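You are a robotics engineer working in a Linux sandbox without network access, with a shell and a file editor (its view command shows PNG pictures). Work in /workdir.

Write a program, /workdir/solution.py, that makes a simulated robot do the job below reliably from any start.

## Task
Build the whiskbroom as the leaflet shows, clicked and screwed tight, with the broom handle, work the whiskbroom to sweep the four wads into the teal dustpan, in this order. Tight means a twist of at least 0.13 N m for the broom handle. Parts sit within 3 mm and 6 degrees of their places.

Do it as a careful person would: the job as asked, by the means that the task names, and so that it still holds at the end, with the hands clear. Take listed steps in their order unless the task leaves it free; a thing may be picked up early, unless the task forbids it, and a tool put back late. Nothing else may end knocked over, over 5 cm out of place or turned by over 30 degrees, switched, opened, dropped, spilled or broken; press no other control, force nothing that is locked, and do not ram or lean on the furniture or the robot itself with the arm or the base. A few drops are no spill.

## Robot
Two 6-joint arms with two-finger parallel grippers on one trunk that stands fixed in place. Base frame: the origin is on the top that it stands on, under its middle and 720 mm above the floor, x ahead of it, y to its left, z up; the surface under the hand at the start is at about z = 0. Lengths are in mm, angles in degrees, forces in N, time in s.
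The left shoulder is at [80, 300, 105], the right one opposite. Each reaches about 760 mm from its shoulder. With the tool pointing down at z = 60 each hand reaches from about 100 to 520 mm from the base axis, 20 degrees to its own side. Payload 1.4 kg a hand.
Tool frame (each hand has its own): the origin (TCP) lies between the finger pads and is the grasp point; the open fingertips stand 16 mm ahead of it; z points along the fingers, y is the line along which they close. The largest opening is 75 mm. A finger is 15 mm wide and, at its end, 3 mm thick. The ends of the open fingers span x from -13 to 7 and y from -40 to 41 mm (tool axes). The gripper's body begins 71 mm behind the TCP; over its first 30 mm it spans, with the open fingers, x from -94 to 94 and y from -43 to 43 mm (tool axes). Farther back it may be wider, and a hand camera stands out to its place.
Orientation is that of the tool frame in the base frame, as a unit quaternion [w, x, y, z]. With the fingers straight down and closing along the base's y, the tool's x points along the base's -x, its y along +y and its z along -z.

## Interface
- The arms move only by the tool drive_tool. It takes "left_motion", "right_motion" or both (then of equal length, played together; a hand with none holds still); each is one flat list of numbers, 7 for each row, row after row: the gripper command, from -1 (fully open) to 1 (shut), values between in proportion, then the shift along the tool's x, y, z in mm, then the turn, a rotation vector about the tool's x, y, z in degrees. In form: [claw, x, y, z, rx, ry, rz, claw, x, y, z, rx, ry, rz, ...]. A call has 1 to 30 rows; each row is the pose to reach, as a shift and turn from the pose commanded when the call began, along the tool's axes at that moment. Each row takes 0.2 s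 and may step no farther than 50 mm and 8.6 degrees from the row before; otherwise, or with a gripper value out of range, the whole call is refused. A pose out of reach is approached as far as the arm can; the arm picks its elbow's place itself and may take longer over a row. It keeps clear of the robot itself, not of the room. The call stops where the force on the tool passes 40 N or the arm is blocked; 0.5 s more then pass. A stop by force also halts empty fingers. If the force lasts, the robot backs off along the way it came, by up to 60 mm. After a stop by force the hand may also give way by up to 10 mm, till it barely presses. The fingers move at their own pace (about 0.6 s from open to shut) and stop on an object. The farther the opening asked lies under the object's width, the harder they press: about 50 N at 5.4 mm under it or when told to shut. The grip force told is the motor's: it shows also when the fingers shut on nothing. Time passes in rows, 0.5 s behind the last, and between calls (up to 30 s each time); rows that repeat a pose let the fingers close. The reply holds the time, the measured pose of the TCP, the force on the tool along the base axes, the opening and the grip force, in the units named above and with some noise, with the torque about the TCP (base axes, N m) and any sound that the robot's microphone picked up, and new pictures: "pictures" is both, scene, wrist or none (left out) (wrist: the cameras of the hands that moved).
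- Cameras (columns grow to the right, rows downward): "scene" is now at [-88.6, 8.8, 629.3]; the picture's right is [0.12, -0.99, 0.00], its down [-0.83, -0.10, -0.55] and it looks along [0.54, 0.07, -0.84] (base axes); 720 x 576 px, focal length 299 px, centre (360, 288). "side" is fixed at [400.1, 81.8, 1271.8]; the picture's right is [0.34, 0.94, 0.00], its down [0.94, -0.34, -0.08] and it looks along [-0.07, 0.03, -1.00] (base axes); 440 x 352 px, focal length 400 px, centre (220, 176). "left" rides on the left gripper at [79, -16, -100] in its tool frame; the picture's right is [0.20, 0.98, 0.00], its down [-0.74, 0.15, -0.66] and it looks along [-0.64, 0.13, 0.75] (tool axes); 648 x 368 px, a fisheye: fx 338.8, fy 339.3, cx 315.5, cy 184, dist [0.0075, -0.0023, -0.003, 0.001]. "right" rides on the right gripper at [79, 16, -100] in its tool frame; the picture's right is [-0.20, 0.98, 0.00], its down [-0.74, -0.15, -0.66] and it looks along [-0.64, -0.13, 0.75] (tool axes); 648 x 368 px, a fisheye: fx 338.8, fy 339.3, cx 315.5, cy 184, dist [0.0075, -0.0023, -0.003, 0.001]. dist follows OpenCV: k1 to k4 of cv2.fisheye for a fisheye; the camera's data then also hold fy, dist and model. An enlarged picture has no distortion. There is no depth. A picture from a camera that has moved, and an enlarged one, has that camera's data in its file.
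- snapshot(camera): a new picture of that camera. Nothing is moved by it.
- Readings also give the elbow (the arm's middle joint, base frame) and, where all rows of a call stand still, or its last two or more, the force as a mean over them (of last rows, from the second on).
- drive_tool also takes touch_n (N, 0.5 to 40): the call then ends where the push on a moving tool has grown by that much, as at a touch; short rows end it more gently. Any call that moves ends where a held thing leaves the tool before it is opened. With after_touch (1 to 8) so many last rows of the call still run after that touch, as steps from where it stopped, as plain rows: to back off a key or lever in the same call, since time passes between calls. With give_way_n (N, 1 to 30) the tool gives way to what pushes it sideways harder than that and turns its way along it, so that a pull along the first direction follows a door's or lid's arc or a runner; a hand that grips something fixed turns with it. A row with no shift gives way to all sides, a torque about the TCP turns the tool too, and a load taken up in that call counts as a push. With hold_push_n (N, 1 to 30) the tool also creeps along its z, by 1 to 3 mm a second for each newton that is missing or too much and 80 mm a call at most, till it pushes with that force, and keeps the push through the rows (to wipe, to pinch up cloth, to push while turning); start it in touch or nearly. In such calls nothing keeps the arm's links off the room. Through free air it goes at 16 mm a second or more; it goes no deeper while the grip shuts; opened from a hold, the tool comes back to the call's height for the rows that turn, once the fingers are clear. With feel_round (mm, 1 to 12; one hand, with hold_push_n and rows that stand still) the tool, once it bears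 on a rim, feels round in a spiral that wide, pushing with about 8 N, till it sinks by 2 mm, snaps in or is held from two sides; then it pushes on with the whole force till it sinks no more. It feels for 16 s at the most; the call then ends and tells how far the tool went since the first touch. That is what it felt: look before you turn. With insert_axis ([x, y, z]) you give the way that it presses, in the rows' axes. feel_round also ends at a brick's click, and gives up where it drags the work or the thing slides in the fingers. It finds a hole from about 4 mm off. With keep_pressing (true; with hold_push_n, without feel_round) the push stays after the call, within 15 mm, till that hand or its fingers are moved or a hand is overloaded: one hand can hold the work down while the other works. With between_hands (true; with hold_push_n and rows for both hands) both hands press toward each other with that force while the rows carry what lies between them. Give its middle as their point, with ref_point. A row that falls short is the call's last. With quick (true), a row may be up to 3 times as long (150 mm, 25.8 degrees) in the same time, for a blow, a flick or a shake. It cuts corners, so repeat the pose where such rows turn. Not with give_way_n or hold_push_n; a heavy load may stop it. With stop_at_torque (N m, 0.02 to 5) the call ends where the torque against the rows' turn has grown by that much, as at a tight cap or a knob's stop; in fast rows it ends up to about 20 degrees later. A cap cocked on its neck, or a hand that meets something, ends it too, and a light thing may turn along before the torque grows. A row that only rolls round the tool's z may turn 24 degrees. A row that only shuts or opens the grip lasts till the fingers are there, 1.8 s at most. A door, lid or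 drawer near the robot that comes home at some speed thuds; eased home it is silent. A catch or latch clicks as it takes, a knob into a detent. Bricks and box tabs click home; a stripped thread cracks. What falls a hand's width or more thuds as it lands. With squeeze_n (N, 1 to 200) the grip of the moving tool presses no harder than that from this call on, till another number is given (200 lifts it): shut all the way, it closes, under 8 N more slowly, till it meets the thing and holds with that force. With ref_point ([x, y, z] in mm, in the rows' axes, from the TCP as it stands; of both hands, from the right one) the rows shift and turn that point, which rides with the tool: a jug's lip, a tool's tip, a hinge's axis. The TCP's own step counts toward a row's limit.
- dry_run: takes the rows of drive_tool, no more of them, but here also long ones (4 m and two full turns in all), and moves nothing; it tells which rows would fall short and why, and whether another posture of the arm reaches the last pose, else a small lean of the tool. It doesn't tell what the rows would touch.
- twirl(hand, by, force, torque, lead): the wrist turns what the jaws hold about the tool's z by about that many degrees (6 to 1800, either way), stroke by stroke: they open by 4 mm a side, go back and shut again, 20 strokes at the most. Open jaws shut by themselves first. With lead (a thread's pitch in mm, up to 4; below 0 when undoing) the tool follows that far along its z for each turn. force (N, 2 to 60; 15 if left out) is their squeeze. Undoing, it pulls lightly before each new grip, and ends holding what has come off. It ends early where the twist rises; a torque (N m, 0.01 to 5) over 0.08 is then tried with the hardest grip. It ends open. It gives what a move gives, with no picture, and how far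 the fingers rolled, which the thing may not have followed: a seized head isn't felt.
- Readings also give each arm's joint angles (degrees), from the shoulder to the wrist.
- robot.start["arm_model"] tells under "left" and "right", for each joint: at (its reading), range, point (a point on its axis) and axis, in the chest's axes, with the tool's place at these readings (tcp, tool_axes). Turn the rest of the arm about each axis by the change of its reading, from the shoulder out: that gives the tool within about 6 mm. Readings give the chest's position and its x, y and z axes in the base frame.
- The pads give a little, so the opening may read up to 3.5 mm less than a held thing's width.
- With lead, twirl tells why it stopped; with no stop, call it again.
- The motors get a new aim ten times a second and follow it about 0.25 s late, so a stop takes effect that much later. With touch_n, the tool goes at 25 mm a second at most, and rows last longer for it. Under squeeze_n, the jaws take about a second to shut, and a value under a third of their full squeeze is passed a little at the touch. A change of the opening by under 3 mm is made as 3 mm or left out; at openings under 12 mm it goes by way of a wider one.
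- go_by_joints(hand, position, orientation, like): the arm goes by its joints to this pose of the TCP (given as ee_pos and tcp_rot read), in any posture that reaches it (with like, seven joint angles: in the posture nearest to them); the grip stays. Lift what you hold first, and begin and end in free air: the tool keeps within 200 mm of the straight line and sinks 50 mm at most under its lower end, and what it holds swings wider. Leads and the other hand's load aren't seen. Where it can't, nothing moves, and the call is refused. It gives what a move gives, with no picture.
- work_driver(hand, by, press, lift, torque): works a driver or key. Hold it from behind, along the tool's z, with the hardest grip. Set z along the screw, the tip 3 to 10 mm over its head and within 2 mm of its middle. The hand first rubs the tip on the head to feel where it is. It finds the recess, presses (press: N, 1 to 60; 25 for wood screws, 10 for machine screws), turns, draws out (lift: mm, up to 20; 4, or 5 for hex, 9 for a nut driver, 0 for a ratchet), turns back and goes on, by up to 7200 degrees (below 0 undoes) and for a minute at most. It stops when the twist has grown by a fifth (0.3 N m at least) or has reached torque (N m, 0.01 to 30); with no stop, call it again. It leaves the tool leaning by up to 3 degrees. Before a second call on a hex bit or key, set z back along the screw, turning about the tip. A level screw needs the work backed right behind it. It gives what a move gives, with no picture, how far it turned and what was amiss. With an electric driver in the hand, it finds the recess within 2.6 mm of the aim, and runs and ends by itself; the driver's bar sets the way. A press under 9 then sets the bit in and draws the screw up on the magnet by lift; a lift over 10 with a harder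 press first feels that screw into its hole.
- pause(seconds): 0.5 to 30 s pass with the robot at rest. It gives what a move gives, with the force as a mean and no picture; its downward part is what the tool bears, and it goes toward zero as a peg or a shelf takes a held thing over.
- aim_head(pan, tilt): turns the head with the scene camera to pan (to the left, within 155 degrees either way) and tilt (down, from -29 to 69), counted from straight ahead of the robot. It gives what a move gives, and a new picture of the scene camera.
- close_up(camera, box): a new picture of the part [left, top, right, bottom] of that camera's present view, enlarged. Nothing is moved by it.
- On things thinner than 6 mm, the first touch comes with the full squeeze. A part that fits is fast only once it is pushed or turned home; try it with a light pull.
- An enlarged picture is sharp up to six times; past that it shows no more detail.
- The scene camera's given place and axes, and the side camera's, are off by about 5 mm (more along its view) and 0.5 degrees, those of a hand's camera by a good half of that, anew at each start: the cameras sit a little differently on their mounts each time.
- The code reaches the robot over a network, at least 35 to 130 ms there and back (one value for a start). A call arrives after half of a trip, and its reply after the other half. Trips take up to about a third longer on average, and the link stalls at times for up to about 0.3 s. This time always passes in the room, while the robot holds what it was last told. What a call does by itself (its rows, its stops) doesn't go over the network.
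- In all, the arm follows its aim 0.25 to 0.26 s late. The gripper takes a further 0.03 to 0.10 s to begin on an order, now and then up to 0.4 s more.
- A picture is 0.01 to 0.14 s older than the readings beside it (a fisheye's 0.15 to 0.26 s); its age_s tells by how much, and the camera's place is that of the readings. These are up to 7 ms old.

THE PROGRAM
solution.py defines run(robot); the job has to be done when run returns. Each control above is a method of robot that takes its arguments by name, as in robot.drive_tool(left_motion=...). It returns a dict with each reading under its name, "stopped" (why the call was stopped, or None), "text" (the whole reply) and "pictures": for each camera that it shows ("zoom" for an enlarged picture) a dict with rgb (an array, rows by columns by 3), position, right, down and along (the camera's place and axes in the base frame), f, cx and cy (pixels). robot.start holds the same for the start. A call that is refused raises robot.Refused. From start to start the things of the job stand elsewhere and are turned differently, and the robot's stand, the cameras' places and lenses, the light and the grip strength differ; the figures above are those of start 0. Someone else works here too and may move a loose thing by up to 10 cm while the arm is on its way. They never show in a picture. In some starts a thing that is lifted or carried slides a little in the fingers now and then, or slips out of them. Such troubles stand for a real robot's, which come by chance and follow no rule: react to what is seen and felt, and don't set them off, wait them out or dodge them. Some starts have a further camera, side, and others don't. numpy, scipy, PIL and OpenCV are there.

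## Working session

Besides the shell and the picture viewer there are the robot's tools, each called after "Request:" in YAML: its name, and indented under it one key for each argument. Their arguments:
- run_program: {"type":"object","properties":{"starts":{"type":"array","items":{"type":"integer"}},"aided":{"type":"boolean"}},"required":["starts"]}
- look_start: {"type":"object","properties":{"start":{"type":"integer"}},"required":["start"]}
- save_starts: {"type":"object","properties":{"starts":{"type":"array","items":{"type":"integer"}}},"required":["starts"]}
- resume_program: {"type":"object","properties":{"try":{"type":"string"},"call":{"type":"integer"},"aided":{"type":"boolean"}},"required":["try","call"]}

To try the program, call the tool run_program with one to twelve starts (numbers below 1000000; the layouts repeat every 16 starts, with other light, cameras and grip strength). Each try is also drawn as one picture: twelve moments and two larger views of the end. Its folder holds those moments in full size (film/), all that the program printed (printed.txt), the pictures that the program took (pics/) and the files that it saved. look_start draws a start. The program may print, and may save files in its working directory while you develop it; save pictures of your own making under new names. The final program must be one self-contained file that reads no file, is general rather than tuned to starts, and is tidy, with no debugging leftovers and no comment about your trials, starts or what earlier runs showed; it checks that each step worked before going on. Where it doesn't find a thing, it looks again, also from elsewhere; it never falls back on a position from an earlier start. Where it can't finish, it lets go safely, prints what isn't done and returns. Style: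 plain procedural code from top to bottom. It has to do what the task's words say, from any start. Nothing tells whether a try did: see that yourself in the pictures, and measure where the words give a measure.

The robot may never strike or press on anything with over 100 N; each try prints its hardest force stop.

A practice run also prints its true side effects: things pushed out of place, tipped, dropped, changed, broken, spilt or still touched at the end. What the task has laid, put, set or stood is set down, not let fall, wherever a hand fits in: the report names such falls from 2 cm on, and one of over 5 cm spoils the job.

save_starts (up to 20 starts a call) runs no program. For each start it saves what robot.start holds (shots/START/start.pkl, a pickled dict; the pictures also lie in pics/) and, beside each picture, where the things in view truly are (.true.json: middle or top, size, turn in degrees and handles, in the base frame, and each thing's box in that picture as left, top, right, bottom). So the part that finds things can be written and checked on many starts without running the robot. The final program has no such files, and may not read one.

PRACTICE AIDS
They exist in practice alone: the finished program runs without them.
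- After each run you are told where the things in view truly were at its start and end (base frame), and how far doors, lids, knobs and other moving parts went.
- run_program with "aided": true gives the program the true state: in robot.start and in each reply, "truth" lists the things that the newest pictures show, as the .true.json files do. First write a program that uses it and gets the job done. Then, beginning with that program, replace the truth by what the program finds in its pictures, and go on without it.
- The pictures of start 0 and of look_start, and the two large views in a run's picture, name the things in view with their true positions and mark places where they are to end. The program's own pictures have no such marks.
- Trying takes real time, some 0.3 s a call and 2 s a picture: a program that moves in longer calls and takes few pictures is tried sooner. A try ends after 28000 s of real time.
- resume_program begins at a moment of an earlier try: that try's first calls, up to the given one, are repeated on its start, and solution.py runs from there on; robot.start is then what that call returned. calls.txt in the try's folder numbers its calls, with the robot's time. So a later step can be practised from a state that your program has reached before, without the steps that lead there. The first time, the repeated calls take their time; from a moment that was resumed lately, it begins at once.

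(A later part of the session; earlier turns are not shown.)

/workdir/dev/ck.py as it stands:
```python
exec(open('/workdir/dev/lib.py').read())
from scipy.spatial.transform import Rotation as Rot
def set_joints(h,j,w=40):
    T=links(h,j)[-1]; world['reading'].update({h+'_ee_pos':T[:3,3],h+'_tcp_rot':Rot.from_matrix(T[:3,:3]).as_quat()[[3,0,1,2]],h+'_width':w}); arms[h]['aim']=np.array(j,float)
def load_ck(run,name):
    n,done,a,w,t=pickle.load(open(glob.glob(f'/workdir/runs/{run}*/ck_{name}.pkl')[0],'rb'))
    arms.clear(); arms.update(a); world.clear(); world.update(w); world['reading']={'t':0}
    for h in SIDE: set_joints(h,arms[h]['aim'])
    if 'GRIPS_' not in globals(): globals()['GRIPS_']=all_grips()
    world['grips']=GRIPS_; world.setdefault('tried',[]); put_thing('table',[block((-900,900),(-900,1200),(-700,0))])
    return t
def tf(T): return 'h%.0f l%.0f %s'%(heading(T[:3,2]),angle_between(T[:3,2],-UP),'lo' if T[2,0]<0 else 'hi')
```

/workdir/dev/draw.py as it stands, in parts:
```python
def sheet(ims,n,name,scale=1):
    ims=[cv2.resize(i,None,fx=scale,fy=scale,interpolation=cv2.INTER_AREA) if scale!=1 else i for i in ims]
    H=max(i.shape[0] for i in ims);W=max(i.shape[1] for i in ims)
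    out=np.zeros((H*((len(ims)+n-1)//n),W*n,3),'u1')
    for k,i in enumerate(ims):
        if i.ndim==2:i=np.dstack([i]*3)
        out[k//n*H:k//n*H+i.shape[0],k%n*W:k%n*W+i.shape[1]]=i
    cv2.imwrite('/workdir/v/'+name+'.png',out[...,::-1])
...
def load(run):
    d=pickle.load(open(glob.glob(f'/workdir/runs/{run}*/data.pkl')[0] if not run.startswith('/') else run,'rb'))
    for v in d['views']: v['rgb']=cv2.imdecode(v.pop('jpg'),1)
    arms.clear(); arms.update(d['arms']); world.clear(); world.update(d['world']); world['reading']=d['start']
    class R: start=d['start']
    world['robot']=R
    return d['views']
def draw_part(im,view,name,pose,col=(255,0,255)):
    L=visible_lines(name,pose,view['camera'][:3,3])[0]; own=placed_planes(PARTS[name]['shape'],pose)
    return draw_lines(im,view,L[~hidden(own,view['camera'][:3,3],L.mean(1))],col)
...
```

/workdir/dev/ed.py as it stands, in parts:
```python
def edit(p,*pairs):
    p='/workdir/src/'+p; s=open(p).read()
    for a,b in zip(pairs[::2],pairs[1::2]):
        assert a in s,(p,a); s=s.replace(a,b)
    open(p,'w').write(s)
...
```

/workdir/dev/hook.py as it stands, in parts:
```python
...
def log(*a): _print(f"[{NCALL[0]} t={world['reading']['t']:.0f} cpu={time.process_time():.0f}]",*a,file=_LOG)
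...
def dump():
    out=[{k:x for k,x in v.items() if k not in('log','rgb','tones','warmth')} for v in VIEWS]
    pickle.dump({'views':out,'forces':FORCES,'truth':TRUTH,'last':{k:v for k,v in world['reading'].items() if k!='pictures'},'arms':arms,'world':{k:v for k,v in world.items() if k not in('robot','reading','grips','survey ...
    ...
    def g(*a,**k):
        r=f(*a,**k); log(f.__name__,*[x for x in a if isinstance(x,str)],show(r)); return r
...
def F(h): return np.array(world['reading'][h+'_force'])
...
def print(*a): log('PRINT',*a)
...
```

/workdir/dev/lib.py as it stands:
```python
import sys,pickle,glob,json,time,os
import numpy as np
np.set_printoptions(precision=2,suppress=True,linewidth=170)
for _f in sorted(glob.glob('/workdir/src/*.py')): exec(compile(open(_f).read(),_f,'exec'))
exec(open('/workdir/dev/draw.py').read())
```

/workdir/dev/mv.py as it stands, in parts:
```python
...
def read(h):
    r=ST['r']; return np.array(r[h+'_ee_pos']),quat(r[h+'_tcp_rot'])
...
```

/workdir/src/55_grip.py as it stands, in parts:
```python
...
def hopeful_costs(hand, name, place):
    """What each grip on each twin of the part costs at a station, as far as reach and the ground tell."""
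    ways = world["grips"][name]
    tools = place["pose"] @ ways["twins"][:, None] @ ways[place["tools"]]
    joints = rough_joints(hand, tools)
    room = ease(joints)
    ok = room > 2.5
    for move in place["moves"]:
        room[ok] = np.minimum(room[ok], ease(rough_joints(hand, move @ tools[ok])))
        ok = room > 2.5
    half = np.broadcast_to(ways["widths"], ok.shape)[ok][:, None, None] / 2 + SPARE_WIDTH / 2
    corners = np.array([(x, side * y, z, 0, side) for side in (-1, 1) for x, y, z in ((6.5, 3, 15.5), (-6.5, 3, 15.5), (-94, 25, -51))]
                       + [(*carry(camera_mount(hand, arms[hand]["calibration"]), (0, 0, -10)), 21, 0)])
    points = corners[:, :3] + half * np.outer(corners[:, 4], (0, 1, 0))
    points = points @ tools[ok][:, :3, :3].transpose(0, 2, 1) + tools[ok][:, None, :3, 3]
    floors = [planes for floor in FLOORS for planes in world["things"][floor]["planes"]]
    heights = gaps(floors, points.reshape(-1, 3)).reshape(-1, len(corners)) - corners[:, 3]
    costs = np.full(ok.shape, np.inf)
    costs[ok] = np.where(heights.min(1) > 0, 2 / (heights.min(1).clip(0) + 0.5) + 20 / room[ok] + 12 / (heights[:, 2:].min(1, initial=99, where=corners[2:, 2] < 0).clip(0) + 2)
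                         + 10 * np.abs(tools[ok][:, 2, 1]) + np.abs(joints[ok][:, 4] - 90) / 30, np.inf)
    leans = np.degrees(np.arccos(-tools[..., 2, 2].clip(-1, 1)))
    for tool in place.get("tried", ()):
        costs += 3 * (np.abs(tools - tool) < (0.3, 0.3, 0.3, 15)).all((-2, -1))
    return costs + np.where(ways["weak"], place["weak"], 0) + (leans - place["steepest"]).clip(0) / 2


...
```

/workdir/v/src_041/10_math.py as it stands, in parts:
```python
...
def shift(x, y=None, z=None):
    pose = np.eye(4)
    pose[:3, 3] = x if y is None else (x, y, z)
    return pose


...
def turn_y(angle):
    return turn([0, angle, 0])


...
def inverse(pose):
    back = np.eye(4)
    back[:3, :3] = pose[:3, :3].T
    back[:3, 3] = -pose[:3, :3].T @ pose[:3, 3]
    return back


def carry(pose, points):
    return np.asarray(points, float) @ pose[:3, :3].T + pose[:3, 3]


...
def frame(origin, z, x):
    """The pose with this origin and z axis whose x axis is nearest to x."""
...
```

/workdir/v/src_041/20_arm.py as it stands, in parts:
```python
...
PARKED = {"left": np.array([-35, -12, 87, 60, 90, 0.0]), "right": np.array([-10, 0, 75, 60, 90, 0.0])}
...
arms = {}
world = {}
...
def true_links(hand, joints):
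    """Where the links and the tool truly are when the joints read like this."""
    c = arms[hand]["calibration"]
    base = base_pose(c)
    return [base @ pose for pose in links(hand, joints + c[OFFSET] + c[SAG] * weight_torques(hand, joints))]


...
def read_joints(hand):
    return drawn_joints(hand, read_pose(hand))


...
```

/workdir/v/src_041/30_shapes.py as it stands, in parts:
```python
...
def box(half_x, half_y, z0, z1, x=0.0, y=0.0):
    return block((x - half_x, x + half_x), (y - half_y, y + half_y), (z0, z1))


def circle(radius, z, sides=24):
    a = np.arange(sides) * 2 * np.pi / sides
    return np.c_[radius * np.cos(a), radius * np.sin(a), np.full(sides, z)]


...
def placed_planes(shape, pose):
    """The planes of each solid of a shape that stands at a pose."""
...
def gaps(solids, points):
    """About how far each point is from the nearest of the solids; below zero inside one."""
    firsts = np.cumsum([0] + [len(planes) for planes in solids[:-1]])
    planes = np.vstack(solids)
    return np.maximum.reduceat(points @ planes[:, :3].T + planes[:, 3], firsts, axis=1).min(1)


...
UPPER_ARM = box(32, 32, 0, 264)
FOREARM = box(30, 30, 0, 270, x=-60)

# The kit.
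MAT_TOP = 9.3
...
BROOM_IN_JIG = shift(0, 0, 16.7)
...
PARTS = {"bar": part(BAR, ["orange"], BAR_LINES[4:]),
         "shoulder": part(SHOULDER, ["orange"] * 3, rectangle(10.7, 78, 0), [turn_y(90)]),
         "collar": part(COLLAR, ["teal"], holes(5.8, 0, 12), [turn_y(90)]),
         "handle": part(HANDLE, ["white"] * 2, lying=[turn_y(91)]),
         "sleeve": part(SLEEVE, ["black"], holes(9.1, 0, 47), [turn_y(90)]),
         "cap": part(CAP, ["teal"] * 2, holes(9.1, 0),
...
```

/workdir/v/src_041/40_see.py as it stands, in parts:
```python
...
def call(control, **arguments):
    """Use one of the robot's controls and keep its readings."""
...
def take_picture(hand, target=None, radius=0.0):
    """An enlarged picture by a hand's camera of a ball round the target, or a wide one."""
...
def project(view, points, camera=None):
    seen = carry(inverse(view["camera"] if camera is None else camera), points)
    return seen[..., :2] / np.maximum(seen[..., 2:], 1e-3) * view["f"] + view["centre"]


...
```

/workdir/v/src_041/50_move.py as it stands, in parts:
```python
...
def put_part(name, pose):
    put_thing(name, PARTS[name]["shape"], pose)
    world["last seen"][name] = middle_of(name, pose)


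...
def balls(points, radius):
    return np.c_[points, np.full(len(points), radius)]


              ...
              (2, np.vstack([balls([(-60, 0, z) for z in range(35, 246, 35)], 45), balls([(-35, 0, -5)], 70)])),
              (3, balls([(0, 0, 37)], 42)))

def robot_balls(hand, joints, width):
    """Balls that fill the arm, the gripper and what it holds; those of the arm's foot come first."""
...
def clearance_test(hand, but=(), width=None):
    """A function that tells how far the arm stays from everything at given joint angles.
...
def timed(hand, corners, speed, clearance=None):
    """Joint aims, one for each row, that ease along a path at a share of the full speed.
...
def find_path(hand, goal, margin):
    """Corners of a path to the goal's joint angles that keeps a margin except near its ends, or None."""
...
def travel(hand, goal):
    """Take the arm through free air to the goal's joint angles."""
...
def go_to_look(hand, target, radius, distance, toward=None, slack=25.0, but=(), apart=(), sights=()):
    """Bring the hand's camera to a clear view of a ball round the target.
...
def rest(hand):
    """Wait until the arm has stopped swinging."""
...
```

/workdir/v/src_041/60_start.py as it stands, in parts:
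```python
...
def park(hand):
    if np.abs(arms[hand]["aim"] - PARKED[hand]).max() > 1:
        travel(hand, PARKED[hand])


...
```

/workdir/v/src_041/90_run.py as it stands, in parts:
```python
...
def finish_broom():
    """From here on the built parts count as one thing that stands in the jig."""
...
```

```bash
cd /workdir && cat dev/r4.py; grep -h "leant\|KEY" runs/03[5-9]*/log.txt runs/04*/log.txt | grep -v "KEY \(heard\|pictures\|stopped\)" | sed 's/^\[[^]]*\] //' | sed 's/[0-9]\+/N/g' | cut -c1-80 | sort | uniq -c | sort -rn | head; grep -l leant runs/03[0-9]*/log.txt runs/04*/log.txt; grep -h "TRUTH cap" runs/03[5-9]*/log.txt runs/04*/log.txt | sed "s/.*'yaw', \([^,]*\),.*/\1/" | tr '\n' ' '
```

```text
# r4 RUN ck a b: motions between calls a and b with clearances
exec(open('dev/ck.py').read())
run,ck,a,b=sys.argv[1],sys.argv[2],int(sys.argv[3]),int(sys.argv[4])
load_ck(run,ck); d=pickle.load(open(glob.glob(f'runs/{run}*/data.pkl')[0],'rb'))
for h,n,aim,row,j,F,M,stop in d['forces']:
    if n<=b: set_joints(h,j,30)
    if a<=n<=b:
        A,B=robot_balls('left',read_joints('left'),30),robot_balls('right',read_joints('right'),30); D=cdist(A[:,:3],B[:,:3])-A[:,3:]-B[:,3]
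        T=tool_at(h,j); print(h,n,'aim',aim.round(),'err',(j-aim).round(1),'tool',T[:3,3].round(),tf(T),'F',np.round(F),'arms gap %.0f'%D.min(),np.unravel_index(D.argmin(),D.shape)[0],D.argmin()%len(B),stop and stop[:30])
      6 KEY the right forearm leant on something, up to N N 
      2 TEXT the right forearm leant on something, up to N N
      2 KEY stops so far N, the hardest at N N
      2 KEY left hand out of reach, approached as far as the arm can row N (row N: the a
      1 TEXT the left forearm leant on something, up to N N
      1 KEY the left forearm leant on something, up to N N 
      1 KEY stops so far N
      1 KEY right hand out of reach, approached as far as the arm can row N (row N: the 
      1 KEY hardest press of base, trunk or arm so far N N
runs/033_start122/log.txt
runs/036_start131/log.txt
runs/036_start137/log.txt
runs/041_start211/log.txt
-2.0 1.0 182.0 180.0 -1.0 182.0 180.0 178.0 0.0 179.0 0.0 181.0 -1.0 0.0 179.0 180.0 180.0 182.0 -2.0 181.0 0.0 180.0 181.0 180.0 -9.0 181.0 0.0 180.0 0.0 
```

```bash
cd /workdir && cat dev/sv.py | head -40; python dev/r4.py 041_start211 cap 664 678; grep -h "leant" runs/036_start131/log.txt runs/036_start137/log.txt runs/033_start122/log.txt | cut -c1-100; grep "^67[3-8]" runs/041_start211/calls.txt | cut -c1-200
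```

```text
# sv RUN first-call last-call [scale] [cols] [raw]: views with overlays
exec(open('dev/lib.py').read())
V=load(sys.argv[1]); a,b=int(sys.argv[2]),int(sys.argv[3]); ims=[]
for v in V:
    if a<=v['n']<=b and (v['f']>480 or 'wide' in sys.argv):
        im=v['rgb'].copy()
        if 'raw' not in sys.argv:
            for n,p in v['things'].items():
                if n in PARTS: draw_part(im,v,n,p,(0,255,0))
            if 'held' in v: draw_part(im,v,*v['held'])
        cv2.putText(im,f"{v['n']} {v['hand']} {v.get('tag','')}",(5,25),0,.8,(255,255,0),2); ims.append(im)
sheet(ims,int(sys.argv[5]) if len(sys.argv)>5 else 3,'a',float(sys.argv[4]) if len(sys.argv)>4 else .6); print(len(ims))
left 664 aim [ -8.  49.  47.  51. 119. -23.] err [ 0.1  0.1  0.3 -0.2 -0.2  0.6] tool [148. 440. 108.] h56 l41 lo F [6. 0. 0.] arms gap 490 2 2 None
left 665 aim [-14.  10.  80.  74. 107. -99.] err [ 0.4  0.1 -0.  -0.5  0.8  0.9] tool [-36. 439. 212.] h67 l22 hi F [ 3. -1.  1.] arms gap 478 17 17 None
left 670 aim [-31.  14.  72.  77.  81. -84.] err [ 0.3 -0.5  0.6 -0.7  0.7 -0.2] tool [-54. 475. 200.] h1 l18 lo F [-4. -3. -4.] arms gap 490 2 2 None
left 674 aim [-31.  14.  72.  77.  81. -84.] err [ 0.2 -0.2  0.1 -0.2  0.3 -0.3] tool [-54. 475. 200.] h-0 l18 lo F [-4. -4. -3.] arms gap 490 2 2 None
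left 675 aim [ 58.   8. 100.  36. 146.  33.] err [ 0.2  0.4  0.   0.6  0.8 -0.3] tool [-57.   8. 167.] h14 l62 lo F [ 0. -4. -0.] arms gap 265 18 17 None
left 676 aim [ 54.   6.  95.  32. 145.  41.] err [ 0.2  0.   0.4  0.6  0.5 -0.6] tool [-27.   1. 215.] h11 l66 lo F [-0. -1. -3.] arms gap 280 18 17 None
[505 t=903 cpu=71] KEY the right forearm leant on something, up to 28 N 
[505 t=903 cpu=71] TEXT the right forearm leant on something, up to 28 N
[509 t=908 cpu=73] KEY the right forearm leant on something, up to 26 N 
[306 t=514 cpu=51] KEY the right forearm leant on something, up to 38 N 
[306 t=514 cpu=51] TEXT the right forearm leant on something, up to 38 N
[307 t=515 cpu=51] KEY the right forearm leant on something, up to 6 N 
[314 t=529 cpu=52] KEY the right forearm leant on something, up to 13 N 
[319 t=540 cpu=53] KEY the right forearm leant on something, up to 14 N 
[622 t=1100 cpu=207] KEY the left forearm leant on something, up to 7 N 
[622 t=1100 cpu=207] TEXT the left forearm leant on something, up to 7 N
673 1273.4 s close_up
674 1274.8 s drive_tool
675 1282.0 s drive_tool
676 1285.0 s drive_tool
677 1286.1 s pause
678 1286.1 s close_up
```

```bash
cd /workdir && cat > dev/u2.py <<'EOF'
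exec(open('dev/ck.py').read())
load_ck('041_start211','cap'); finish_broom()
d=pickle.load(open('runs/041_start211/data.pkl','rb')); F={n:(h,aim,j) for h,n,aim,row,j,F,M,stop in d['forces']}
v=[v for v in d['views'] if v['n']==678][0]; print(v['things'].keys())
for k in list(world['things']):
    if k not in v['things']: del world['things'][k]
for k,p in v['things'].items():
    if k in PARTS: put_part(k,p)
arms['left']['calibration']=v['calibration']
set_joints('right',PARKED['right']); set_joints('left',F[674][2],36); arms['left']['aim']=F[674][1]
c=find_path('left',F[676][1],12); print(np.round(c))
aims=timed('left',c,1.0,clearance_test('left')); print(len(aims),aims[min(29,len(aims)-1)].round())
for i,a in enumerate(aims):
    B=robot_balls('left',a,36); g=gaps(world['things']['broom']['planes'],B[:,:3])-B[:,3]; arm=g[:24]
    if g.min()<60: print(i,a.round(),'min %.0f ball %d'%(g.min(),g.argmin()),B[g.argmin()].round(),'arm %.0f ball %d'%(arm.min(),arm.argmin()))
EOF
python dev/u2.py; ls runs/041_start211/film | head -20
```

```text
dict_keys(['table', 'mat', 'posts', 'holders', 'room', 'wall', "edge's space", "cloth's space", 'leaflet', 'broom', 'dustpan', 'amber wad', 'red wad', 'purple wad', 'green wad'])
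[[-31.  14.  72.  77.  81. -84.]
 [ 55.   9. 106.  40. 154.  -5.]
 [ 69.  16. 114.  51. 150.   9.]
 [ 54.   6.  95.  32. 145.  41.]]
41 [ 58.   8.  99.  36. 146.  33.]
7 [ 32.  10.  97.  50. 134. -27.] min 41 ball 256 [  3.  75. 170.   0.] arm 61 ball 18
8 [ 38.  10.  99.  47. 140. -21.] min 27 ball 258 [-21.  36. 179.   0.] arm 64 ball 18
9 [ 41.  10. 101.  46. 142. -18.] min 19 ball 269 [-18.  28. 170.   0.] arm 70 ball 18
10 [ 43.  10. 101.  45. 144. -16.] min 14 ball 256 [-22.  19. 169.   0.] arm 75 ball 18
11 [ 45.  10. 102.  44. 146. -14.] min 13 ball 266 [-24.  13. 177.   0.] arm 83 ball 18
12 [ 47.   9. 103.  43. 148. -13.] min 16 ball 57 [-13.  25. 222.   0.] arm 88 ball 18
13 [ 49.   9. 104.  43. 149. -11.] min 14 ball 57 [-21.  17. 223.   0.] arm 96 ball 18
14 [ 51.   9. 105.  42. 151.  -9.] min 16 ball 68 [-24.  15. 238.   0.] arm 102 ball 18
15 [ 53.   9. 105.  41. 153.  -7.] min 20 ball 58 [-31.  11. 246.   0.] arm 109 ball 18
16 [ 55.   9. 106.  40. 154.  -5.] min 28 ball 58 [-40.   3. 248.   0.] arm 120 ball 18
17 [ 57.  10. 107.  41. 154.  -4.] min 38 ball 58 [-50.  -4. 235.   0.] arm 130 ball 16
18 [ 60.  11. 109.  44. 153.  -1.] min 44 ball 48 [-59.  76. 150.   0.] arm 144 ball 16
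25 [ 62.  11. 105.  42. 148.  24.] min 56 ball 48 [-71.  37. 135.   0.] arm 152 ball 18
26 [ 61.  10. 103.  40. 147.  27.] min 46 ball 48 [-61.  33. 146.   0.] arm 145 ball 18
27 [ 60.   9. 102.  38. 147.  29.] min 36 ball 48 [-51.  29. 158.   0.] arm 137 ball 23
28 [ 59.   9. 100.  37. 146.  31.] min 29 ball 246 [-44. -13. 151.   0.] arm 130 ball 23
29 [ 58.   8.  99.  36. 146.  33.] min 23 ball 246 [-38. -15. 160.   0.] arm 125 ball 23
30 [ 57.   8.  99.  36. 146.  34.] min 19 ball 246 [-33. -17. 168.   0.] arm 121 ball 23
31 [ 57.   8.  98.  35. 146.  35.] min 17 ball 245 [-28. -15. 176.   0.] arm 117 ball 23
32 [ 56.   8.  98.  35. 146.  36.] min 15 ball 245 [-25. -16. 182.   0.] arm 114 ball 23
33 [ 56.   7.  97.  34. 145.  37.] min 17 ball 245 [-21. -17. 187.   0.] arm 111 ball 23
34 [ 56.   7.  97.  34. 145.  38.] min 15 ball 245 [-18. -18. 193.   0.] arm 109 ball 23
35 [ 55.   7.  96.  33. 145.  38.] min 13 ball 245 [-15. -18. 199.   0.] arm 106 ball 23
36 [ 55.   7.  96.  33. 145.  39.] min 12 ball 245 [-12. -18. 203.   0.] arm 104 ball 23
37 [ 55.   6.  95.  32. 145.  40.] min 11 ball 245 [-10. -19. 208.   0.] arm 102 ball 23
38 [ 54.   6.  95.  32. 145.  40.] min 10 ball 245 [ -7. -19. 213.   0.] arm 101 ball 23
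39 [ 54.   6.  95.  32. 145.  41.] min 9 ball 245 [ -5. -19. 217.   0.] arm 101 ball 23
40 [ 54.   6.  95.  32. 145.  41.] min 9 ball 245 [ -5. -19. 218.   0.] arm 101 ball 23
00_0s.png
01_57s.png
02_120s.png
03_188s.png
04_304s.png
05_419s.png
06_646s.png
07_844s.png
08_1046s.png
09_1294s.png
10_1522s.png
11_1870s.png
```

```bash
cd /workdir && python - <<'EOF'
exec(open('dev/lib.py').read())
V=load('041_start211')
ims=[cv2.imread('runs/041_start211/film/09_1294s.png')[:,:,::-1]]
print(ims[0].shape,[(v['n'],v['hand'],round(v['f'])) for v in V if 670<v['n']<702])
v=[v for v in V if v['n']==678][0]; im=v['rgb'].copy(); draw_part(im,v,'broom',v['things']['broom'],(0,255,0)); ims.append(im)
H=420; out=np.hstack([cv2.resize(np.ascontiguousarray(i),(int(i.shape[1]*H/i.shape[0]),H)) for i in ims]); cv2.imwrite('v/a.png',out[:,:,::-1])
EOF
```

```text
(400, 640, 3) [(672, 'left', 344), (673, 'left', 301), (678, 'left', 249), (685, 'left', 355), (686, 'left', 301), (689, 'left', 359), (690, 'left', 301), (693, 'left', 492), (694, 'left', 301), (698, 'left', 490), (699, 'left', 301)]
```

View /workdir/v/a.png

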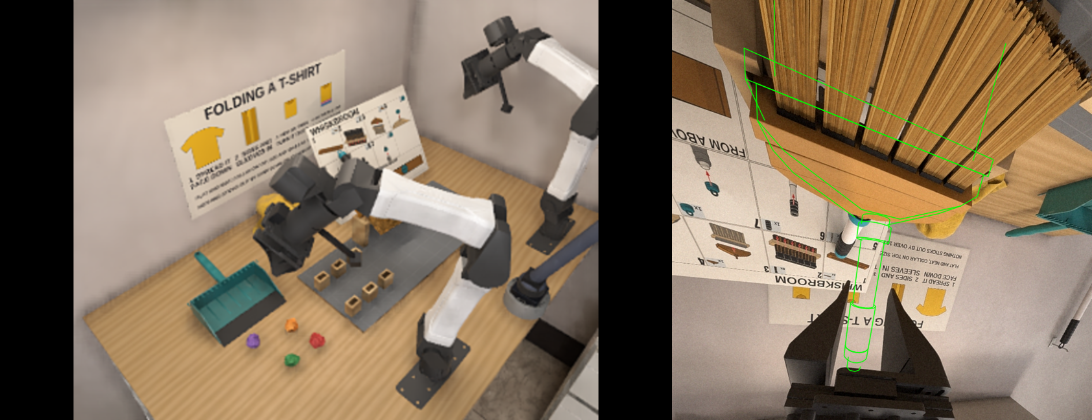

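```bash
cd /workdir && cat >> dev/u2.py <<'EOF'
A=np.array([c[0]]+aims); T=np.arange(len(A))*0.2; ts=np.arange(0,4,0.02); X=np.array([np.interp(ts,T,col) for col in A.T]).T
for taus in ([0,0,0,.1,.1,.1],[0,0,0,.2,.2,.2],[0,0,0,.3,.3,.3],[.1,.1,.1,0,0,0],[0,.15,.15,.15,.15,.15],[0,0,.15,.15,.15,.15],[0,.3,.3,.3,.3,.3]):
    y=X[0].copy(); best=(99,)
    for t,x in zip(ts,X):
        y+=(x-y)*np.minimum(1,0.02/np.maximum(taus,1e-9)); B=robot_balls('left',y,36); g=gaps(world['things']['broom']['planes'],B[:,:3])-B[:,3]
        best=min(best,(round(g.min()),t,g.argmin(),str(B[g.argmin()].round())))
    print(taus,best)
EOF
python dev/u2.py | tail -7; grep -n "trail" -r dev/*.py notes* 2>/dev/null | head -5; python - <<'EOF'
import pickle
d=pickle.load(open('/workdir/runs/041_start211/data.pkl','rb')); print({k:v for k,v in d['last'].items() if k not in('truth',)}['text'][-600:])
EOF
```

```text
[0, 0, 0, 0.1, 0.1, 0.1] (14, np.float64(2.3000000000000003), np.int64(266), '[-23.  17. 174.   0.]')
[0, 0, 0, 0.2, 0.2, 0.2] (14, np.float64(2.66), np.int64(57), '[-17.  21. 217.   0.]')
[0, 0, 0, 0.3, 0.3, 0.3] (14, np.float64(2.66), np.int64(57), '[-19.  19. 213.   0.]')
[0.1, 0.1, 0.1, 0, 0, 0] (12, np.float64(2.34), np.int64(256), '[-21.  17. 172.   0.]')
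[0, 0.15, 0.15, 0.15, 0.15, 0.15] (12, np.float64(2.72), np.int64(57), '[-18.  18. 221.   0.]')
[0, 0, 0.15, 0.15, 0.15, 0.15] (13, np.float64(2.3000000000000003), np.int64(266), '[-23.  15. 176.   0.]')
[0, 0.3, 0.3, 0.3, 0.3, 0.3] (10, np.float64(2.66), np.int64(57), '[-16.  17. 220.   0.]')
13, 1.9, 0.98]
left_moment: [-0.01, -0.07, 0.02]
left_width: 74.8
left_grasp_force: 0.0
left_joint angles: [-34.8, -12.0, 0.0, 86.8, 59.8, 89.9, 0.7]
left_elbow: [31.1, 279.9, 362.9]
right_ee_pos: [435.9, -366.1, 290.3]
right_tcp_rot: [0.385, 0.082, 0.919, -0.032]
right_force: [0.5, 0.0, 0.8]
right_mean force: [0.31, -0.06, 0.17]
right_moment: [0.01, -0.09, 0.01]
right_width: 38.4
right_grasp_force: 0.1
right_joint angles: [-10.0, 0.1, 0.0, 75.0, 59.5, 89.9, 0.3]
right_elbow: [80.0, -304.1, 369.2]
chest position: [0.0, 0.1, 105.0]
chest axes: [[1.0, 0.0, 0.0], [0.0, 1.0, 0.0], [0.0, 0.0, 1.0]]
```

```bash
cd /workdir && python - <<'EOF'
exec(open('dev/lib.py').read())
V=load('041_start211'); ims=[]
for v in V:
    if 624<v['n']<675:
        p=carry(inverse(v['camera']),np.array([(0,0,120.),(0,0,250)])); uv=p[:,:2]/p[:,2:]*v['f']+np.array(v['rgb'].shape[1::-1])/2
        ok=((p[:,2]>0)&(uv[:,0]>0)&(uv[:,0]<v['rgb'].shape[1])&(uv[:,1]>0)&(uv[:,1]<v['rgb'].shape[0])).any()
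        if ok:
            print(v['n'],v['hand'],uv.round()); im=v['rgb'].copy(); draw_part(im,v,'broom',BROOM_IN_JIG,(0,255,0)); cv2.putText(im,str(v['n']),(5,25),0,.8,(255,255,0),2); ims.append(im)
print(len(ims)); sheet(ims[-4:],2,'a',.6)
EOF
```

```text
629 left [[ 43. -28.]
 [227. 195.]]
630 left [[ -63. -161.]
 [ 191.  146.]]
634 left [[ 12. 390.]
 [-27. 504.]]
643 left [[137. 536.]
 [171. 636.]]
651 left [[199. 468.]
 [218. 542.]]
669 left [[235. 613.]
 [232. 805.]]
672 left [[ 61. 480.]
 [ 33. 614.]]
673 left [[ 94. 461.]
 [ 69. 578.]]
8
```

View /workdir/v/a.png

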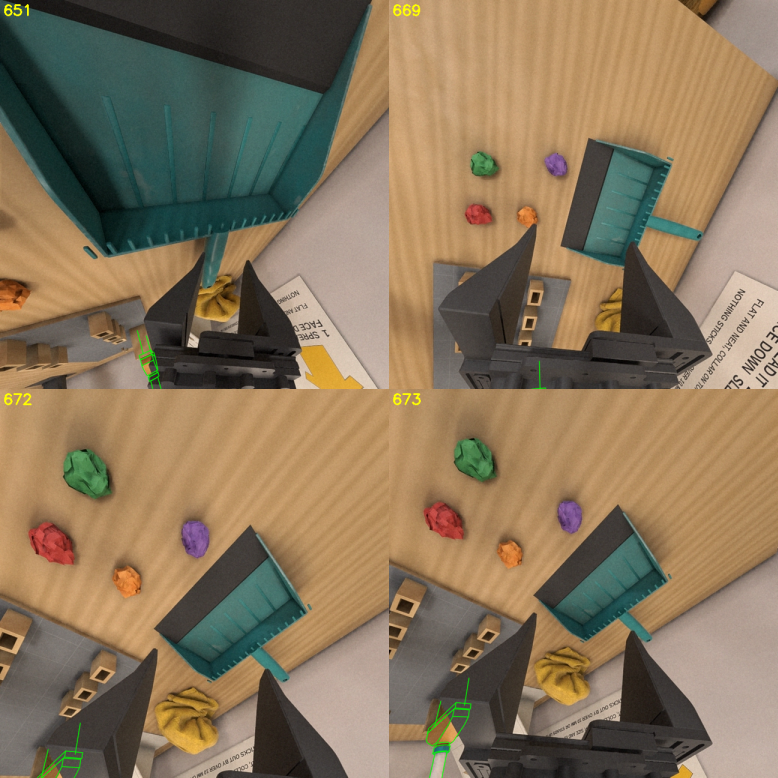

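```bash
cd /workdir && cat > dev/e20.py <<'EOF'
def experiment(robot):
    out=[]
    park('right')
    for j in ([38,10,99,47,140,-21],[38,10,99,47,90,60],[38,10,99,20,140,-21]):
        travel('left',np.array(j,float)); rest('left')
        r=call('aim_head',pan=25,tilt=35); p=r['pictures']['scene']; out.append((read_joints('left'),p))
        try:
            go_to_look('right',true_links('left',read_joints('left'))[4][:3,3],150,330,(-0.2,1,0),slack=10)
            v=take_picture('right'); out.append((read_joints('left'),v)); park('right')
        except Trouble as t: log(t)
    pickle.dump((out,arms),open('shots.pkl','wb'))
EOF
./mk e20 041_start211 ready
```

```text
resume at call 54
```

Request:
resume_program:
  try: "041_start211"
  call: 54
  aided: true

```text
start 211: the program ran to its end; ended at 130 s after 4 calls; force stops 0; side effects: none; picture: runs/042_start211/film.png
truly, at the start (base frame, mm): bristle bar middle [432.0, 39.0, 95.0], turned -91.0 degrees; broom collar middle [286.0, -171.0, 15.0], turned -57.0 degrees; grip sleeve middle [365.0, -240.0, 33.0], turned 150.0 degrees; bristle tuft middle [397.0, 314.0, 58.0], turned -91.0 degrees; bristle tuft middle [396.0, 254.0, 58.0], turned -91.0 degrees; bristle tuft middle [395.0, 194.0, 58.0], turned -91.0 degrees; bristle tuft middle [288.0, 317.0, 58.0], turned -91.0 degrees; bristle tuft middle [286.0, 257.0, 58.0], turned -91.0 degrees; bristle tuft middle [285.0, 197.0, 58.0], turned -91.0 degrees; broom shoulder middle [435.0, -205.0, 23.0], turned 94.0 degrees; broom handle middle [333.0, -149.0, 67.0], turned -91.0 degrees; hanging cap middle [276.0, -287.0, 9.0], turned -160.0 degrees; teal dustpan middle [557.0, 549.0, 32.0], turned 97.0 degrees; orange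 tissue wad middle [364.0, 452.0, 13.0], turned 167.0 degrees; red tissue wad middle [288.0, 438.0, 13.0], turned 27.0 degrees; green tissue wad middle [295.0, 512.0, 13.0], turned 8.0 degrees
truly, at the end (base frame, mm): bristle bar middle [432.0, 39.0, 95.0], turned -91.0 degrees; broom collar middle [286.0, -171.0, 15.0], turned -57.0 degrees; grip sleeve middle [365.0, -240.0, 33.0], turned 150.0 degrees; bristle tuft middle [397.0, 314.0, 58.0], turned -91.0 degrees; bristle tuft middle [396.0, 254.0, 58.0], turned -91.0 degrees; bristle tuft middle [395.0, 194.0, 58.0], turned -91.0 degrees; bristle tuft middle [288.0, 317.0, 58.0], turned -91.0 degrees; bristle tuft middle [286.0, 257.0, 58.0], turned -91.0 degrees; bristle tuft middle [285.0, 197.0, 58.0], turned -91.0 degrees; broom shoulder middle [435.0, -205.0, 23.0], turned 94.0 degrees; broom handle middle [333.0, -149.0, 67.0], turned -91.0 degrees; hanging cap middle [276.0, -287.0, 9.0], turned -160.0 degrees; teal dustpan middle [557.0, 549.0, 32.0], turned 97.0 degrees; grey project board middle [342.0, 40.0, 49.0], turned -91.0 degrees; small yellow t-shirt middle [656.0, 229.0, 32.0], its own corners (two of the hem, then the upper outer ends) [[577.0, 225.0, 1.0], [649.0, 233.0, 1.0], [705.0, 131.0, 1.0], [601.0, 306.0, 1.0]], the middle of its top edge [740.0, 206.0, 5.0], 21% lying open; orange tissue wad middle [364.0, 452.0, 13.0], turned 167.0 degrees
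ERROR
```

```bash
cd /workdir && tail -12 runs/042_start211/log.txt | cut -c1-200; grep -n "def take_picture" -A32 src/40_see.py; grep -n "^def call" -A22 src/40_see.py
```

```text
[58 t=130 cpu=4] Traceback (most recent call last):
  File "solution.py", line 2643, in run
    try: experiment(robot)
         ~~~~~~~~~~^^^^^^^
  File "solution.py", line 2683, in experiment
    r=call('aim_head',pan=25,tilt=35); p=r['pictures']['scene']; out.append((read_joints('left'),p))
  File "solution.py", line 2614, in call
    r=_call(control,**k)
  File "solution.py", line 521, in call
    raise Trouble(f"the robot refused: {refusal}") from None
<run_path>.Trouble: the robot refused: no such method

30:def take_picture(hand, target=None, radius=0.0):
31-    """An enlarged picture by a hand's camera of a ball round the target, or a wide one."""
32-    arm = arms[hand]
33-    state = arm_state(hand)
34-    tool = tool_in_state(hand, state, arm["calibration"])
35-    camera = tool @ camera_mount(hand, arm["calibration"])
36-    window = [60, 0, 570, 200]
37-    if target is not None:
38-        focal, centre, (height, width) = arm["lens"]
39-        seen = carry(inverse(camera), target)
40-        off_axis = math.atan2(length(seen[:2]), seen[2])
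41-        u, v = unit(seen[:2]) * off_axis * focal + centre
42-        half = np.clip(math.atan2(radius, length(seen)) * focal + max(0, 8 - v), 40, 300)
43-        u, v = np.clip(u, half, width - half), np.clip(v, 8, height - 8)
44-        tall = min(half, v, height - v)
45-        window = [int(round(x)) for x in (u - half, v - tall, u + half, v + tall)]
46-    shot = call("close_up", camera=hand, box=window)["pictures"]["zoom"]
47-    view = {"hand": hand, "state": state, "camera": camera, "opening": opening(hand), "rgb": shot["rgb"],
48-            "f": shot["f"], "centre": np.array([shot["cx"], shot["cy"]]),
49-            "size": np.array(shot["rgb"].shape[1::-1])}
50-    view["log"] = np.log(cv2.GaussianBlur(shot["rgb"].astype(np.float32), (0, 0), 0.8) + 20)
51-    view["hands"] = {**hand_solids("left"), **hand_solids("right")}
52-    return view
53-
54-
55-def project(view, points, camera=None):
56-    seen = carry(inverse(view["camera"] if camera is None else camera), points)
57-    return seen[..., :2] / np.maximum(seen[..., 2:], 1e-3) * view["f"] + view["centre"]
58-
59-
60-def rays_through(view, pixels):
61-    return unit(np.c_[(pixels - view["centre"]) / view["f"], np.ones(len(pixels))] @ view["camera"][:3, :3].T)
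62-
7:def call(control, **arguments):
8-    """Use one of the robot's controls and keep its readings."""
9-    try:
10-        reply = getattr(world["robot"], control)(**arguments)
11-    except world["robot"].Refused as refusal:
12-        raise Trouble(f"the robot refused: {refusal}") from None
13-    if "left_ee_pos" in reply:
14-        world["reading"] = reply
15-    world["heard"] += str(reply.get("heard", ""))
16-    return reply
17-
18-
19-def hand_solids(hand):
20-    """The solids of an arm with its gripper and of what it holds, by name."""
21-    poses = true_links(hand, read_joints(hand))
22-    solids = {hand: placed_planes(gripper_shape(opening(hand)), tool_now(hand))
23-              + placed_planes([UPPER_ARM], poses[1]) + placed_planes([FOREARM], poses[2])}
24-    if "held" in arms[hand]:
25-        name, in_tool = arms[hand]["held"]
26-        solids[name] = placed_planes(PARTS[name]["shape"], tool_now(hand) @ in_tool)
27-    return solids
28-
29-
```

```bash
cd /workdir && cat > dev/e20.py <<'EOF'
def experiment(robot):
    out=[]
    park('right')
    for j in ([38,10,99,47,140,-21],[38,10,99,47,90,60]):
        travel('left',np.array(j,float)); rest('left')
        for d in ((-0.2,1,0),(0.3,1,-0.7)):
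          try:
            w=true_links('left',read_joints('left'))[4][:3,3]
            go_to_look('right',w,150,300,d,slack=10)
            v=take_picture('right',w,190); out.append((read_joints('left'),v))
          except Trouble as t: log(t)
        park('right')
    pickle.dump((out,arms),open('shots.pkl','wb'))
EOF
./mk e20 041_start211 ready
```

```text
resume at call 54
```

Request:
resume_program:
  try: "041_start211"
  call: 54

```text
start 211: the program ran to its end; ended at 175 s after 21 calls; force stops 0; side effects: none; picture: runs/043_start211/film.png
truly, at the start (base frame, mm): bristle bar middle [432.0, 39.0, 95.0], turned -91.0 degrees; broom collar middle [286.0, -171.0, 15.0], turned -57.0 degrees; grip sleeve middle [365.0, -240.0, 33.0], turned 150.0 degrees; bristle tuft middle [397.0, 314.0, 58.0], turned -91.0 degrees; bristle tuft middle [396.0, 254.0, 58.0], turned -91.0 degrees; bristle tuft middle [395.0, 194.0, 58.0], turned -91.0 degrees; bristle tuft middle [288.0, 317.0, 58.0], turned -91.0 degrees; bristle tuft middle [286.0, 257.0, 58.0], turned -91.0 degrees; bristle tuft middle [285.0, 197.0, 58.0], turned -91.0 degrees; broom shoulder middle [435.0, -205.0, 23.0], turned 94.0 degrees; broom handle middle [333.0, -149.0, 67.0], turned -91.0 degrees; hanging cap middle [276.0, -287.0, 9.0], turned -160.0 degrees; teal dustpan middle [557.0, 549.0, 32.0], turned 97.0 degrees; orange tissue wad middle [364.0, 452.0, 13.0], turned 167.0 degrees; red tissue wad middle [288.0, 438.0, 13.0], turned 27.0 degrees; green tissue wad middle [295.0, 512.0, 13.0], turned 8.0 degrees
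truly, at the end (base frame, mm): bristle bar middle [432.0, 39.0, 95.0], turned -91.0 degrees; broom collar middle [286.0, -171.0, 15.0], turned -57.0 degrees; grip sleeve middle [365.0, -240.0, 33.0], turned 150.0 degrees; bristle tuft middle [397.0, 314.0, 58.0], turned -91.0 degrees; bristle tuft middle [396.0, 254.0, 58.0], turned -91.0 degrees; bristle tuft middle [395.0, 194.0, 58.0], turned -91.0 degrees; bristle tuft middle [288.0, 317.0, 58.0], turned -91.0 degrees; bristle tuft middle [286.0, 257.0, 58.0], turned -91.0 degrees; bristle tuft middle [285.0, 197.0, 58.0], turned -91.0 degrees; broom shoulder middle [435.0, -205.0, 23.0], turned 94.0 degrees; broom handle middle [333.0, -149.0, 67.0], turned -91.0 degrees; hanging cap middle [276.0, -287.0, 9.0], turned -160.0 degrees; teal dustpan middle [557.0, 549.0, 32.0], turned 97.0 degrees; grey project board middle [342.0, 40.0, 49.0], turned -91.0 degrees; whiskbroom leaflet middle [611.0, -109.0, 133.0], turned -93.0 degrees; small yellow t-shirt middle [656.0, 229.0, 32.0], its own corners (two of the hem, then the upper outer ends) [[577.0, 225.0, 1.0], [649.0, 233.0, 1.0], [705.0, 131.0, 1.0], [601.0, 306.0, 1.0]], the middle of its top edge [740.0, 206.0, 5.0], 21% lying open
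```

```bash
cd /workdir && tail -3 runs/043_start211/log.txt | cut -c1-200; cat > dev/u3.py <<'EOF'
exec(open('dev/ck.py').read())
load_ck('041_start211','ready'); out,a=pickle.load(open('runs/043_start211/shots.pkl','rb')); arms.update(a); ims=[]
for j,v in out:
    im=np.ascontiguousarray(np.clip(v['rgb']*1.0,0,255)**0.6*255**0.4).astype(np.uint8); B=robot_balls('left',j,40); mask=np.zeros(im.shape[:2],np.uint8)
    for b in B[B[:,3]>0]:
        d=carry(inverse(v['camera']),b[:3])
        if d[2]>b[3]+5:
            ring=carry(frame(b[:3],b[:3]-v['camera'][:3,3],(1,0.1,0)),circle(b[3],0)); cv2.fillPoly(mask,[project(v,ring).round().astype(np.int32)],1)
    cs,_=cv2.findContours(mask,cv2.RETR_LIST,cv2.CHAIN_APPROX_NONE); cv2.drawContours(im,cs,-1,(0,255,0),1)
    for p in project(v,B[B[:,3]==0,:3]): cv2.circle(im,tuple(int(x) for x in p),1,(255,0,0),-1)
    ims.append(im)
print(len(ims)); sheet(ims,2,'a',.8)
EOF
python dev/u3.py
```

```text
4
```

View /workdir/v/a.png

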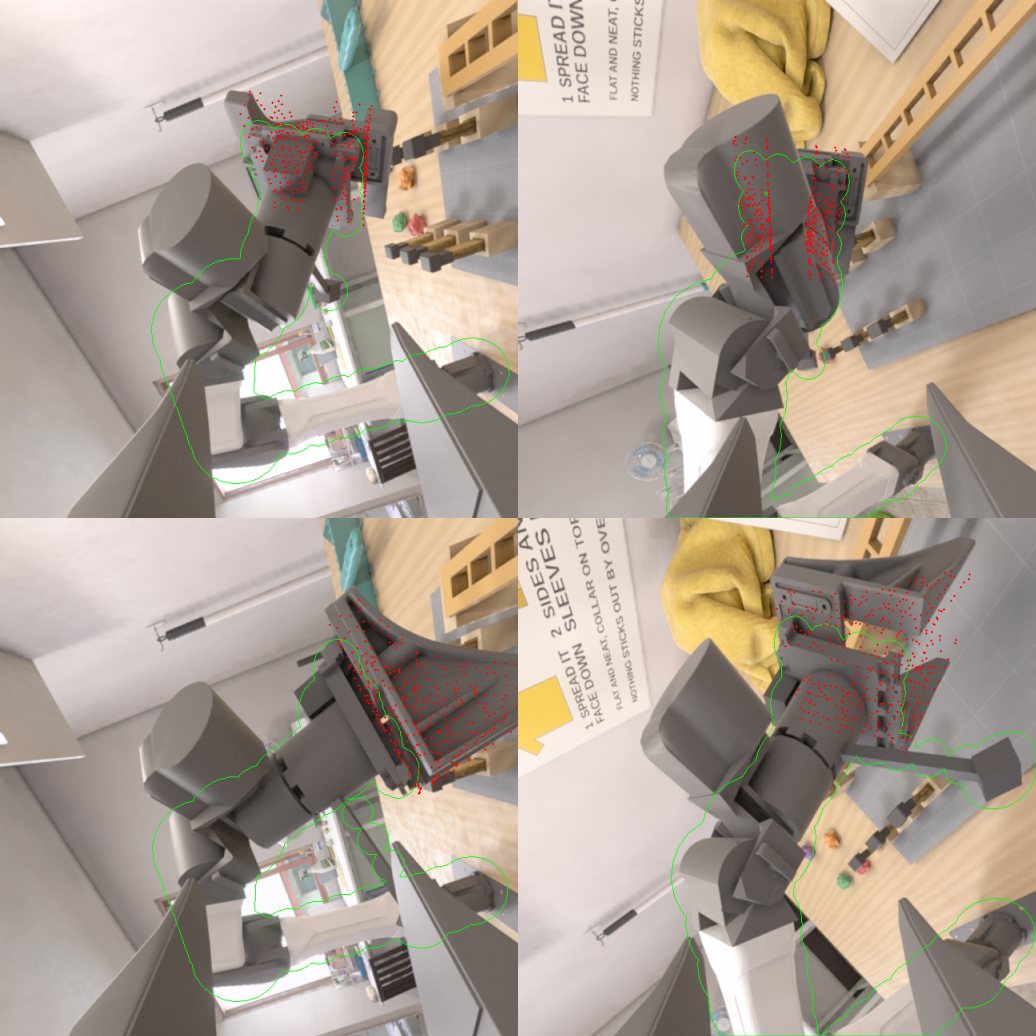

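```bash
cd /workdir && cat > dev/u4.py <<'EOF'
exec(open('dev/ck.py').read())
load_ck('041_start211','ready'); out,a=pickle.load(open('runs/043_start211/shots.pkl','rb')); arms.update(a); ims=[]
for j,v in out:
    im=np.ascontiguousarray(np.clip(v['rgb']*1.0,0,255)**0.6*255**0.4).astype(np.uint8); L=true_links('left',j)[3]
    for x,col in((-40,(0,255,0)),(-70,(255,255,0)),(-100,(255,0,0))):
        ring=carry(L@shift(x,0,74)@turn_y(90),circle(35,0)); cv2.polylines(im,[project(v,ring).round().astype(np.int32)],True,col,1)
    cv2.polylines(im,[project(v,carry(L,[(0,0,0),(0,0,74),(-130,0,74)])).round().astype(np.int32)],False,(0,0,255),1)
    ims.append(im[60:520,100:560])
sheet(ims,2,'a',1)
EOF
python dev/u4.py
```

```text
(no output)
```

View /workdir/v/a.png

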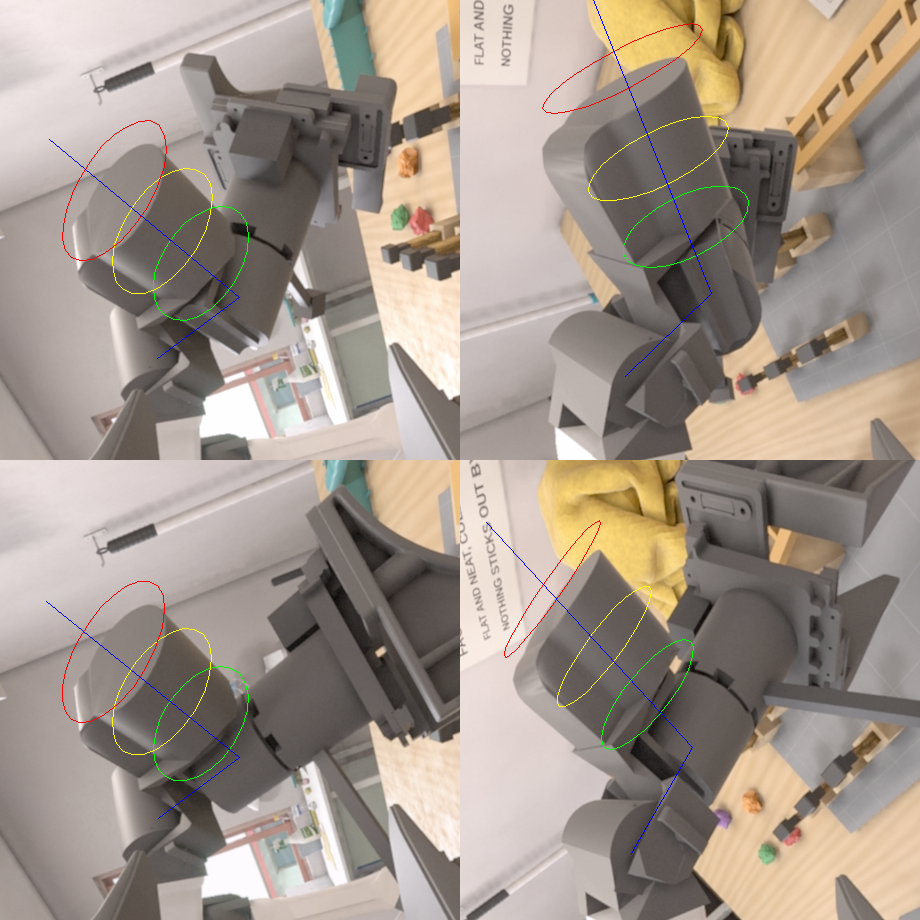

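```bash
cd /workdir && cat > /tmp/e.py <<'EOF'
exec(open('dev/ed.py').read())
edit('50_move.py','(3, balls([(0, 0, 37)], 42)))','(3, np.vstack([balls([(0, 0, 37), (-58, 0, 48)], 40), balls([(-62, 0, 74)], 44)])))')
edit('30_shapes.py','FOREARM = box(30, 30, 0, 270, x=-60)\n','FOREARM = box(30, 30, 0, 270, x=-60)\nWRIST = box(62, 33, 28, 107, x=-30)\n')
edit('40_see.py','+ placed_planes([FOREARM], poses[2])}','+ placed_planes([FOREARM], poses[2]) + placed_planes([WRIST], poses[3])}')
EOF
python /tmp/e.py; ls runs/036_start131/ck* runs/036_start137/ck* runs/033_start122/ck* | tr '\n' ' '; echo; python dev/r4.py 036_start131 ready 503 509 | cut -c1-200;  python dev/r4.py 036_start137 ready 304 308 | cut -c1-200; python dev/u2.py | tail -7 | head -2; grep -n "hands\"\]" src/*.py
```

```text
runs/033_start122/ck_broom.pkl runs/033_start122/ck_cap.pkl runs/033_start122/ck_collar.pkl runs/033_start122/ck_handle.pkl runs/033_start122/ck_ready.pkl runs/033_start122/ck_shoulder.pkl runs/033_start122/ck_sleeve.pkl runs/033_start122/ck_tuft1.pkl runs/033_start122/ck_tuft2.pkl runs/033_start122/ck_tuft3.pkl runs/033_start122/ck_tuft4.pkl runs/033_start122/ck_tuft5.pkl runs/033_start122/ck_tuft6.pkl runs/036_start131/ck_broom.pkl runs/036_start131/ck_cap.pkl runs/036_start131/ck_collar.pkl runs/036_start131/ck_handle.pkl runs/036_start131/ck_ready.pkl runs/036_start131/ck_shoulder.pkl runs/036_start131/ck_sleeve.pkl runs/036_start131/ck_tuft1.pkl runs/036_start131/ck_tuft2.pkl runs/036_start131/ck_tuft3.pkl runs/036_start131/ck_tuft4.pkl runs/036_start131/ck_tuft5.pkl runs/036_start131/ck_tuft6.pkl runs/036_start137/ck_collar.pkl runs/036_start137/ck_handle.pkl runs/036_start137/ck_ready.pkl runs/036_start137/ck_shoulder.pkl runs/036_start137/ck_tuft1.pkl runs/036_start137/ck_tuft2.pkl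 runs/036_start137/ck_tuft3.pkl runs/036_start137/ck_tuft4.pkl runs/036_start137/ck_tuft5.pkl runs/036_start137/ck_tuft6.pkl 
right 505 aim [-38.  -4. 147.  25.  39.  94.] err [ 0.7 -0.7  0.1 -0.6  0.8  0.1] tool [ -87. -355.   65.] h43 l50 hi F [ 4. 14.  6.] arms gap 476 17 17 None
right 509 aim [-38.  -4. 147.  25.  39.  94.] err [ 0.7 -0.8  0.2 -0.7  0.9  0.2] tool [ -86. -355.   65.] h43 l50 hi F [ 3. 16.  7.] arms gap 475 17 17 None
right 306 aim [-36.   5. 145.  16.  21.  89.] err [ 4.7 -1.4 -1.5  0.4  5.  -1. ] tool [ -51. -332.   95.] h51 l65 hi F [3. 0. 0.] arms gap 499 2 2 stopped in row 16 (right hand)
[0, 0, 0, 0.1, 0.1, 0.1] (18, np.float64(3.56), np.int64(20), '[-64.  39. 242.  44.]')
[0, 0, 0, 0.2, 0.2, 0.2] (19, np.float64(3.54), np.int64(20), '[-64.  41. 242.  44.]')
src/40_see.py:51:    view["hands"] = {**hand_solids("left"), **hand_solids("right")}
src/45_parts.py:41:    return {name: planes for name, planes in {**solids, **view["hands"]}.items() if name not in but}
```

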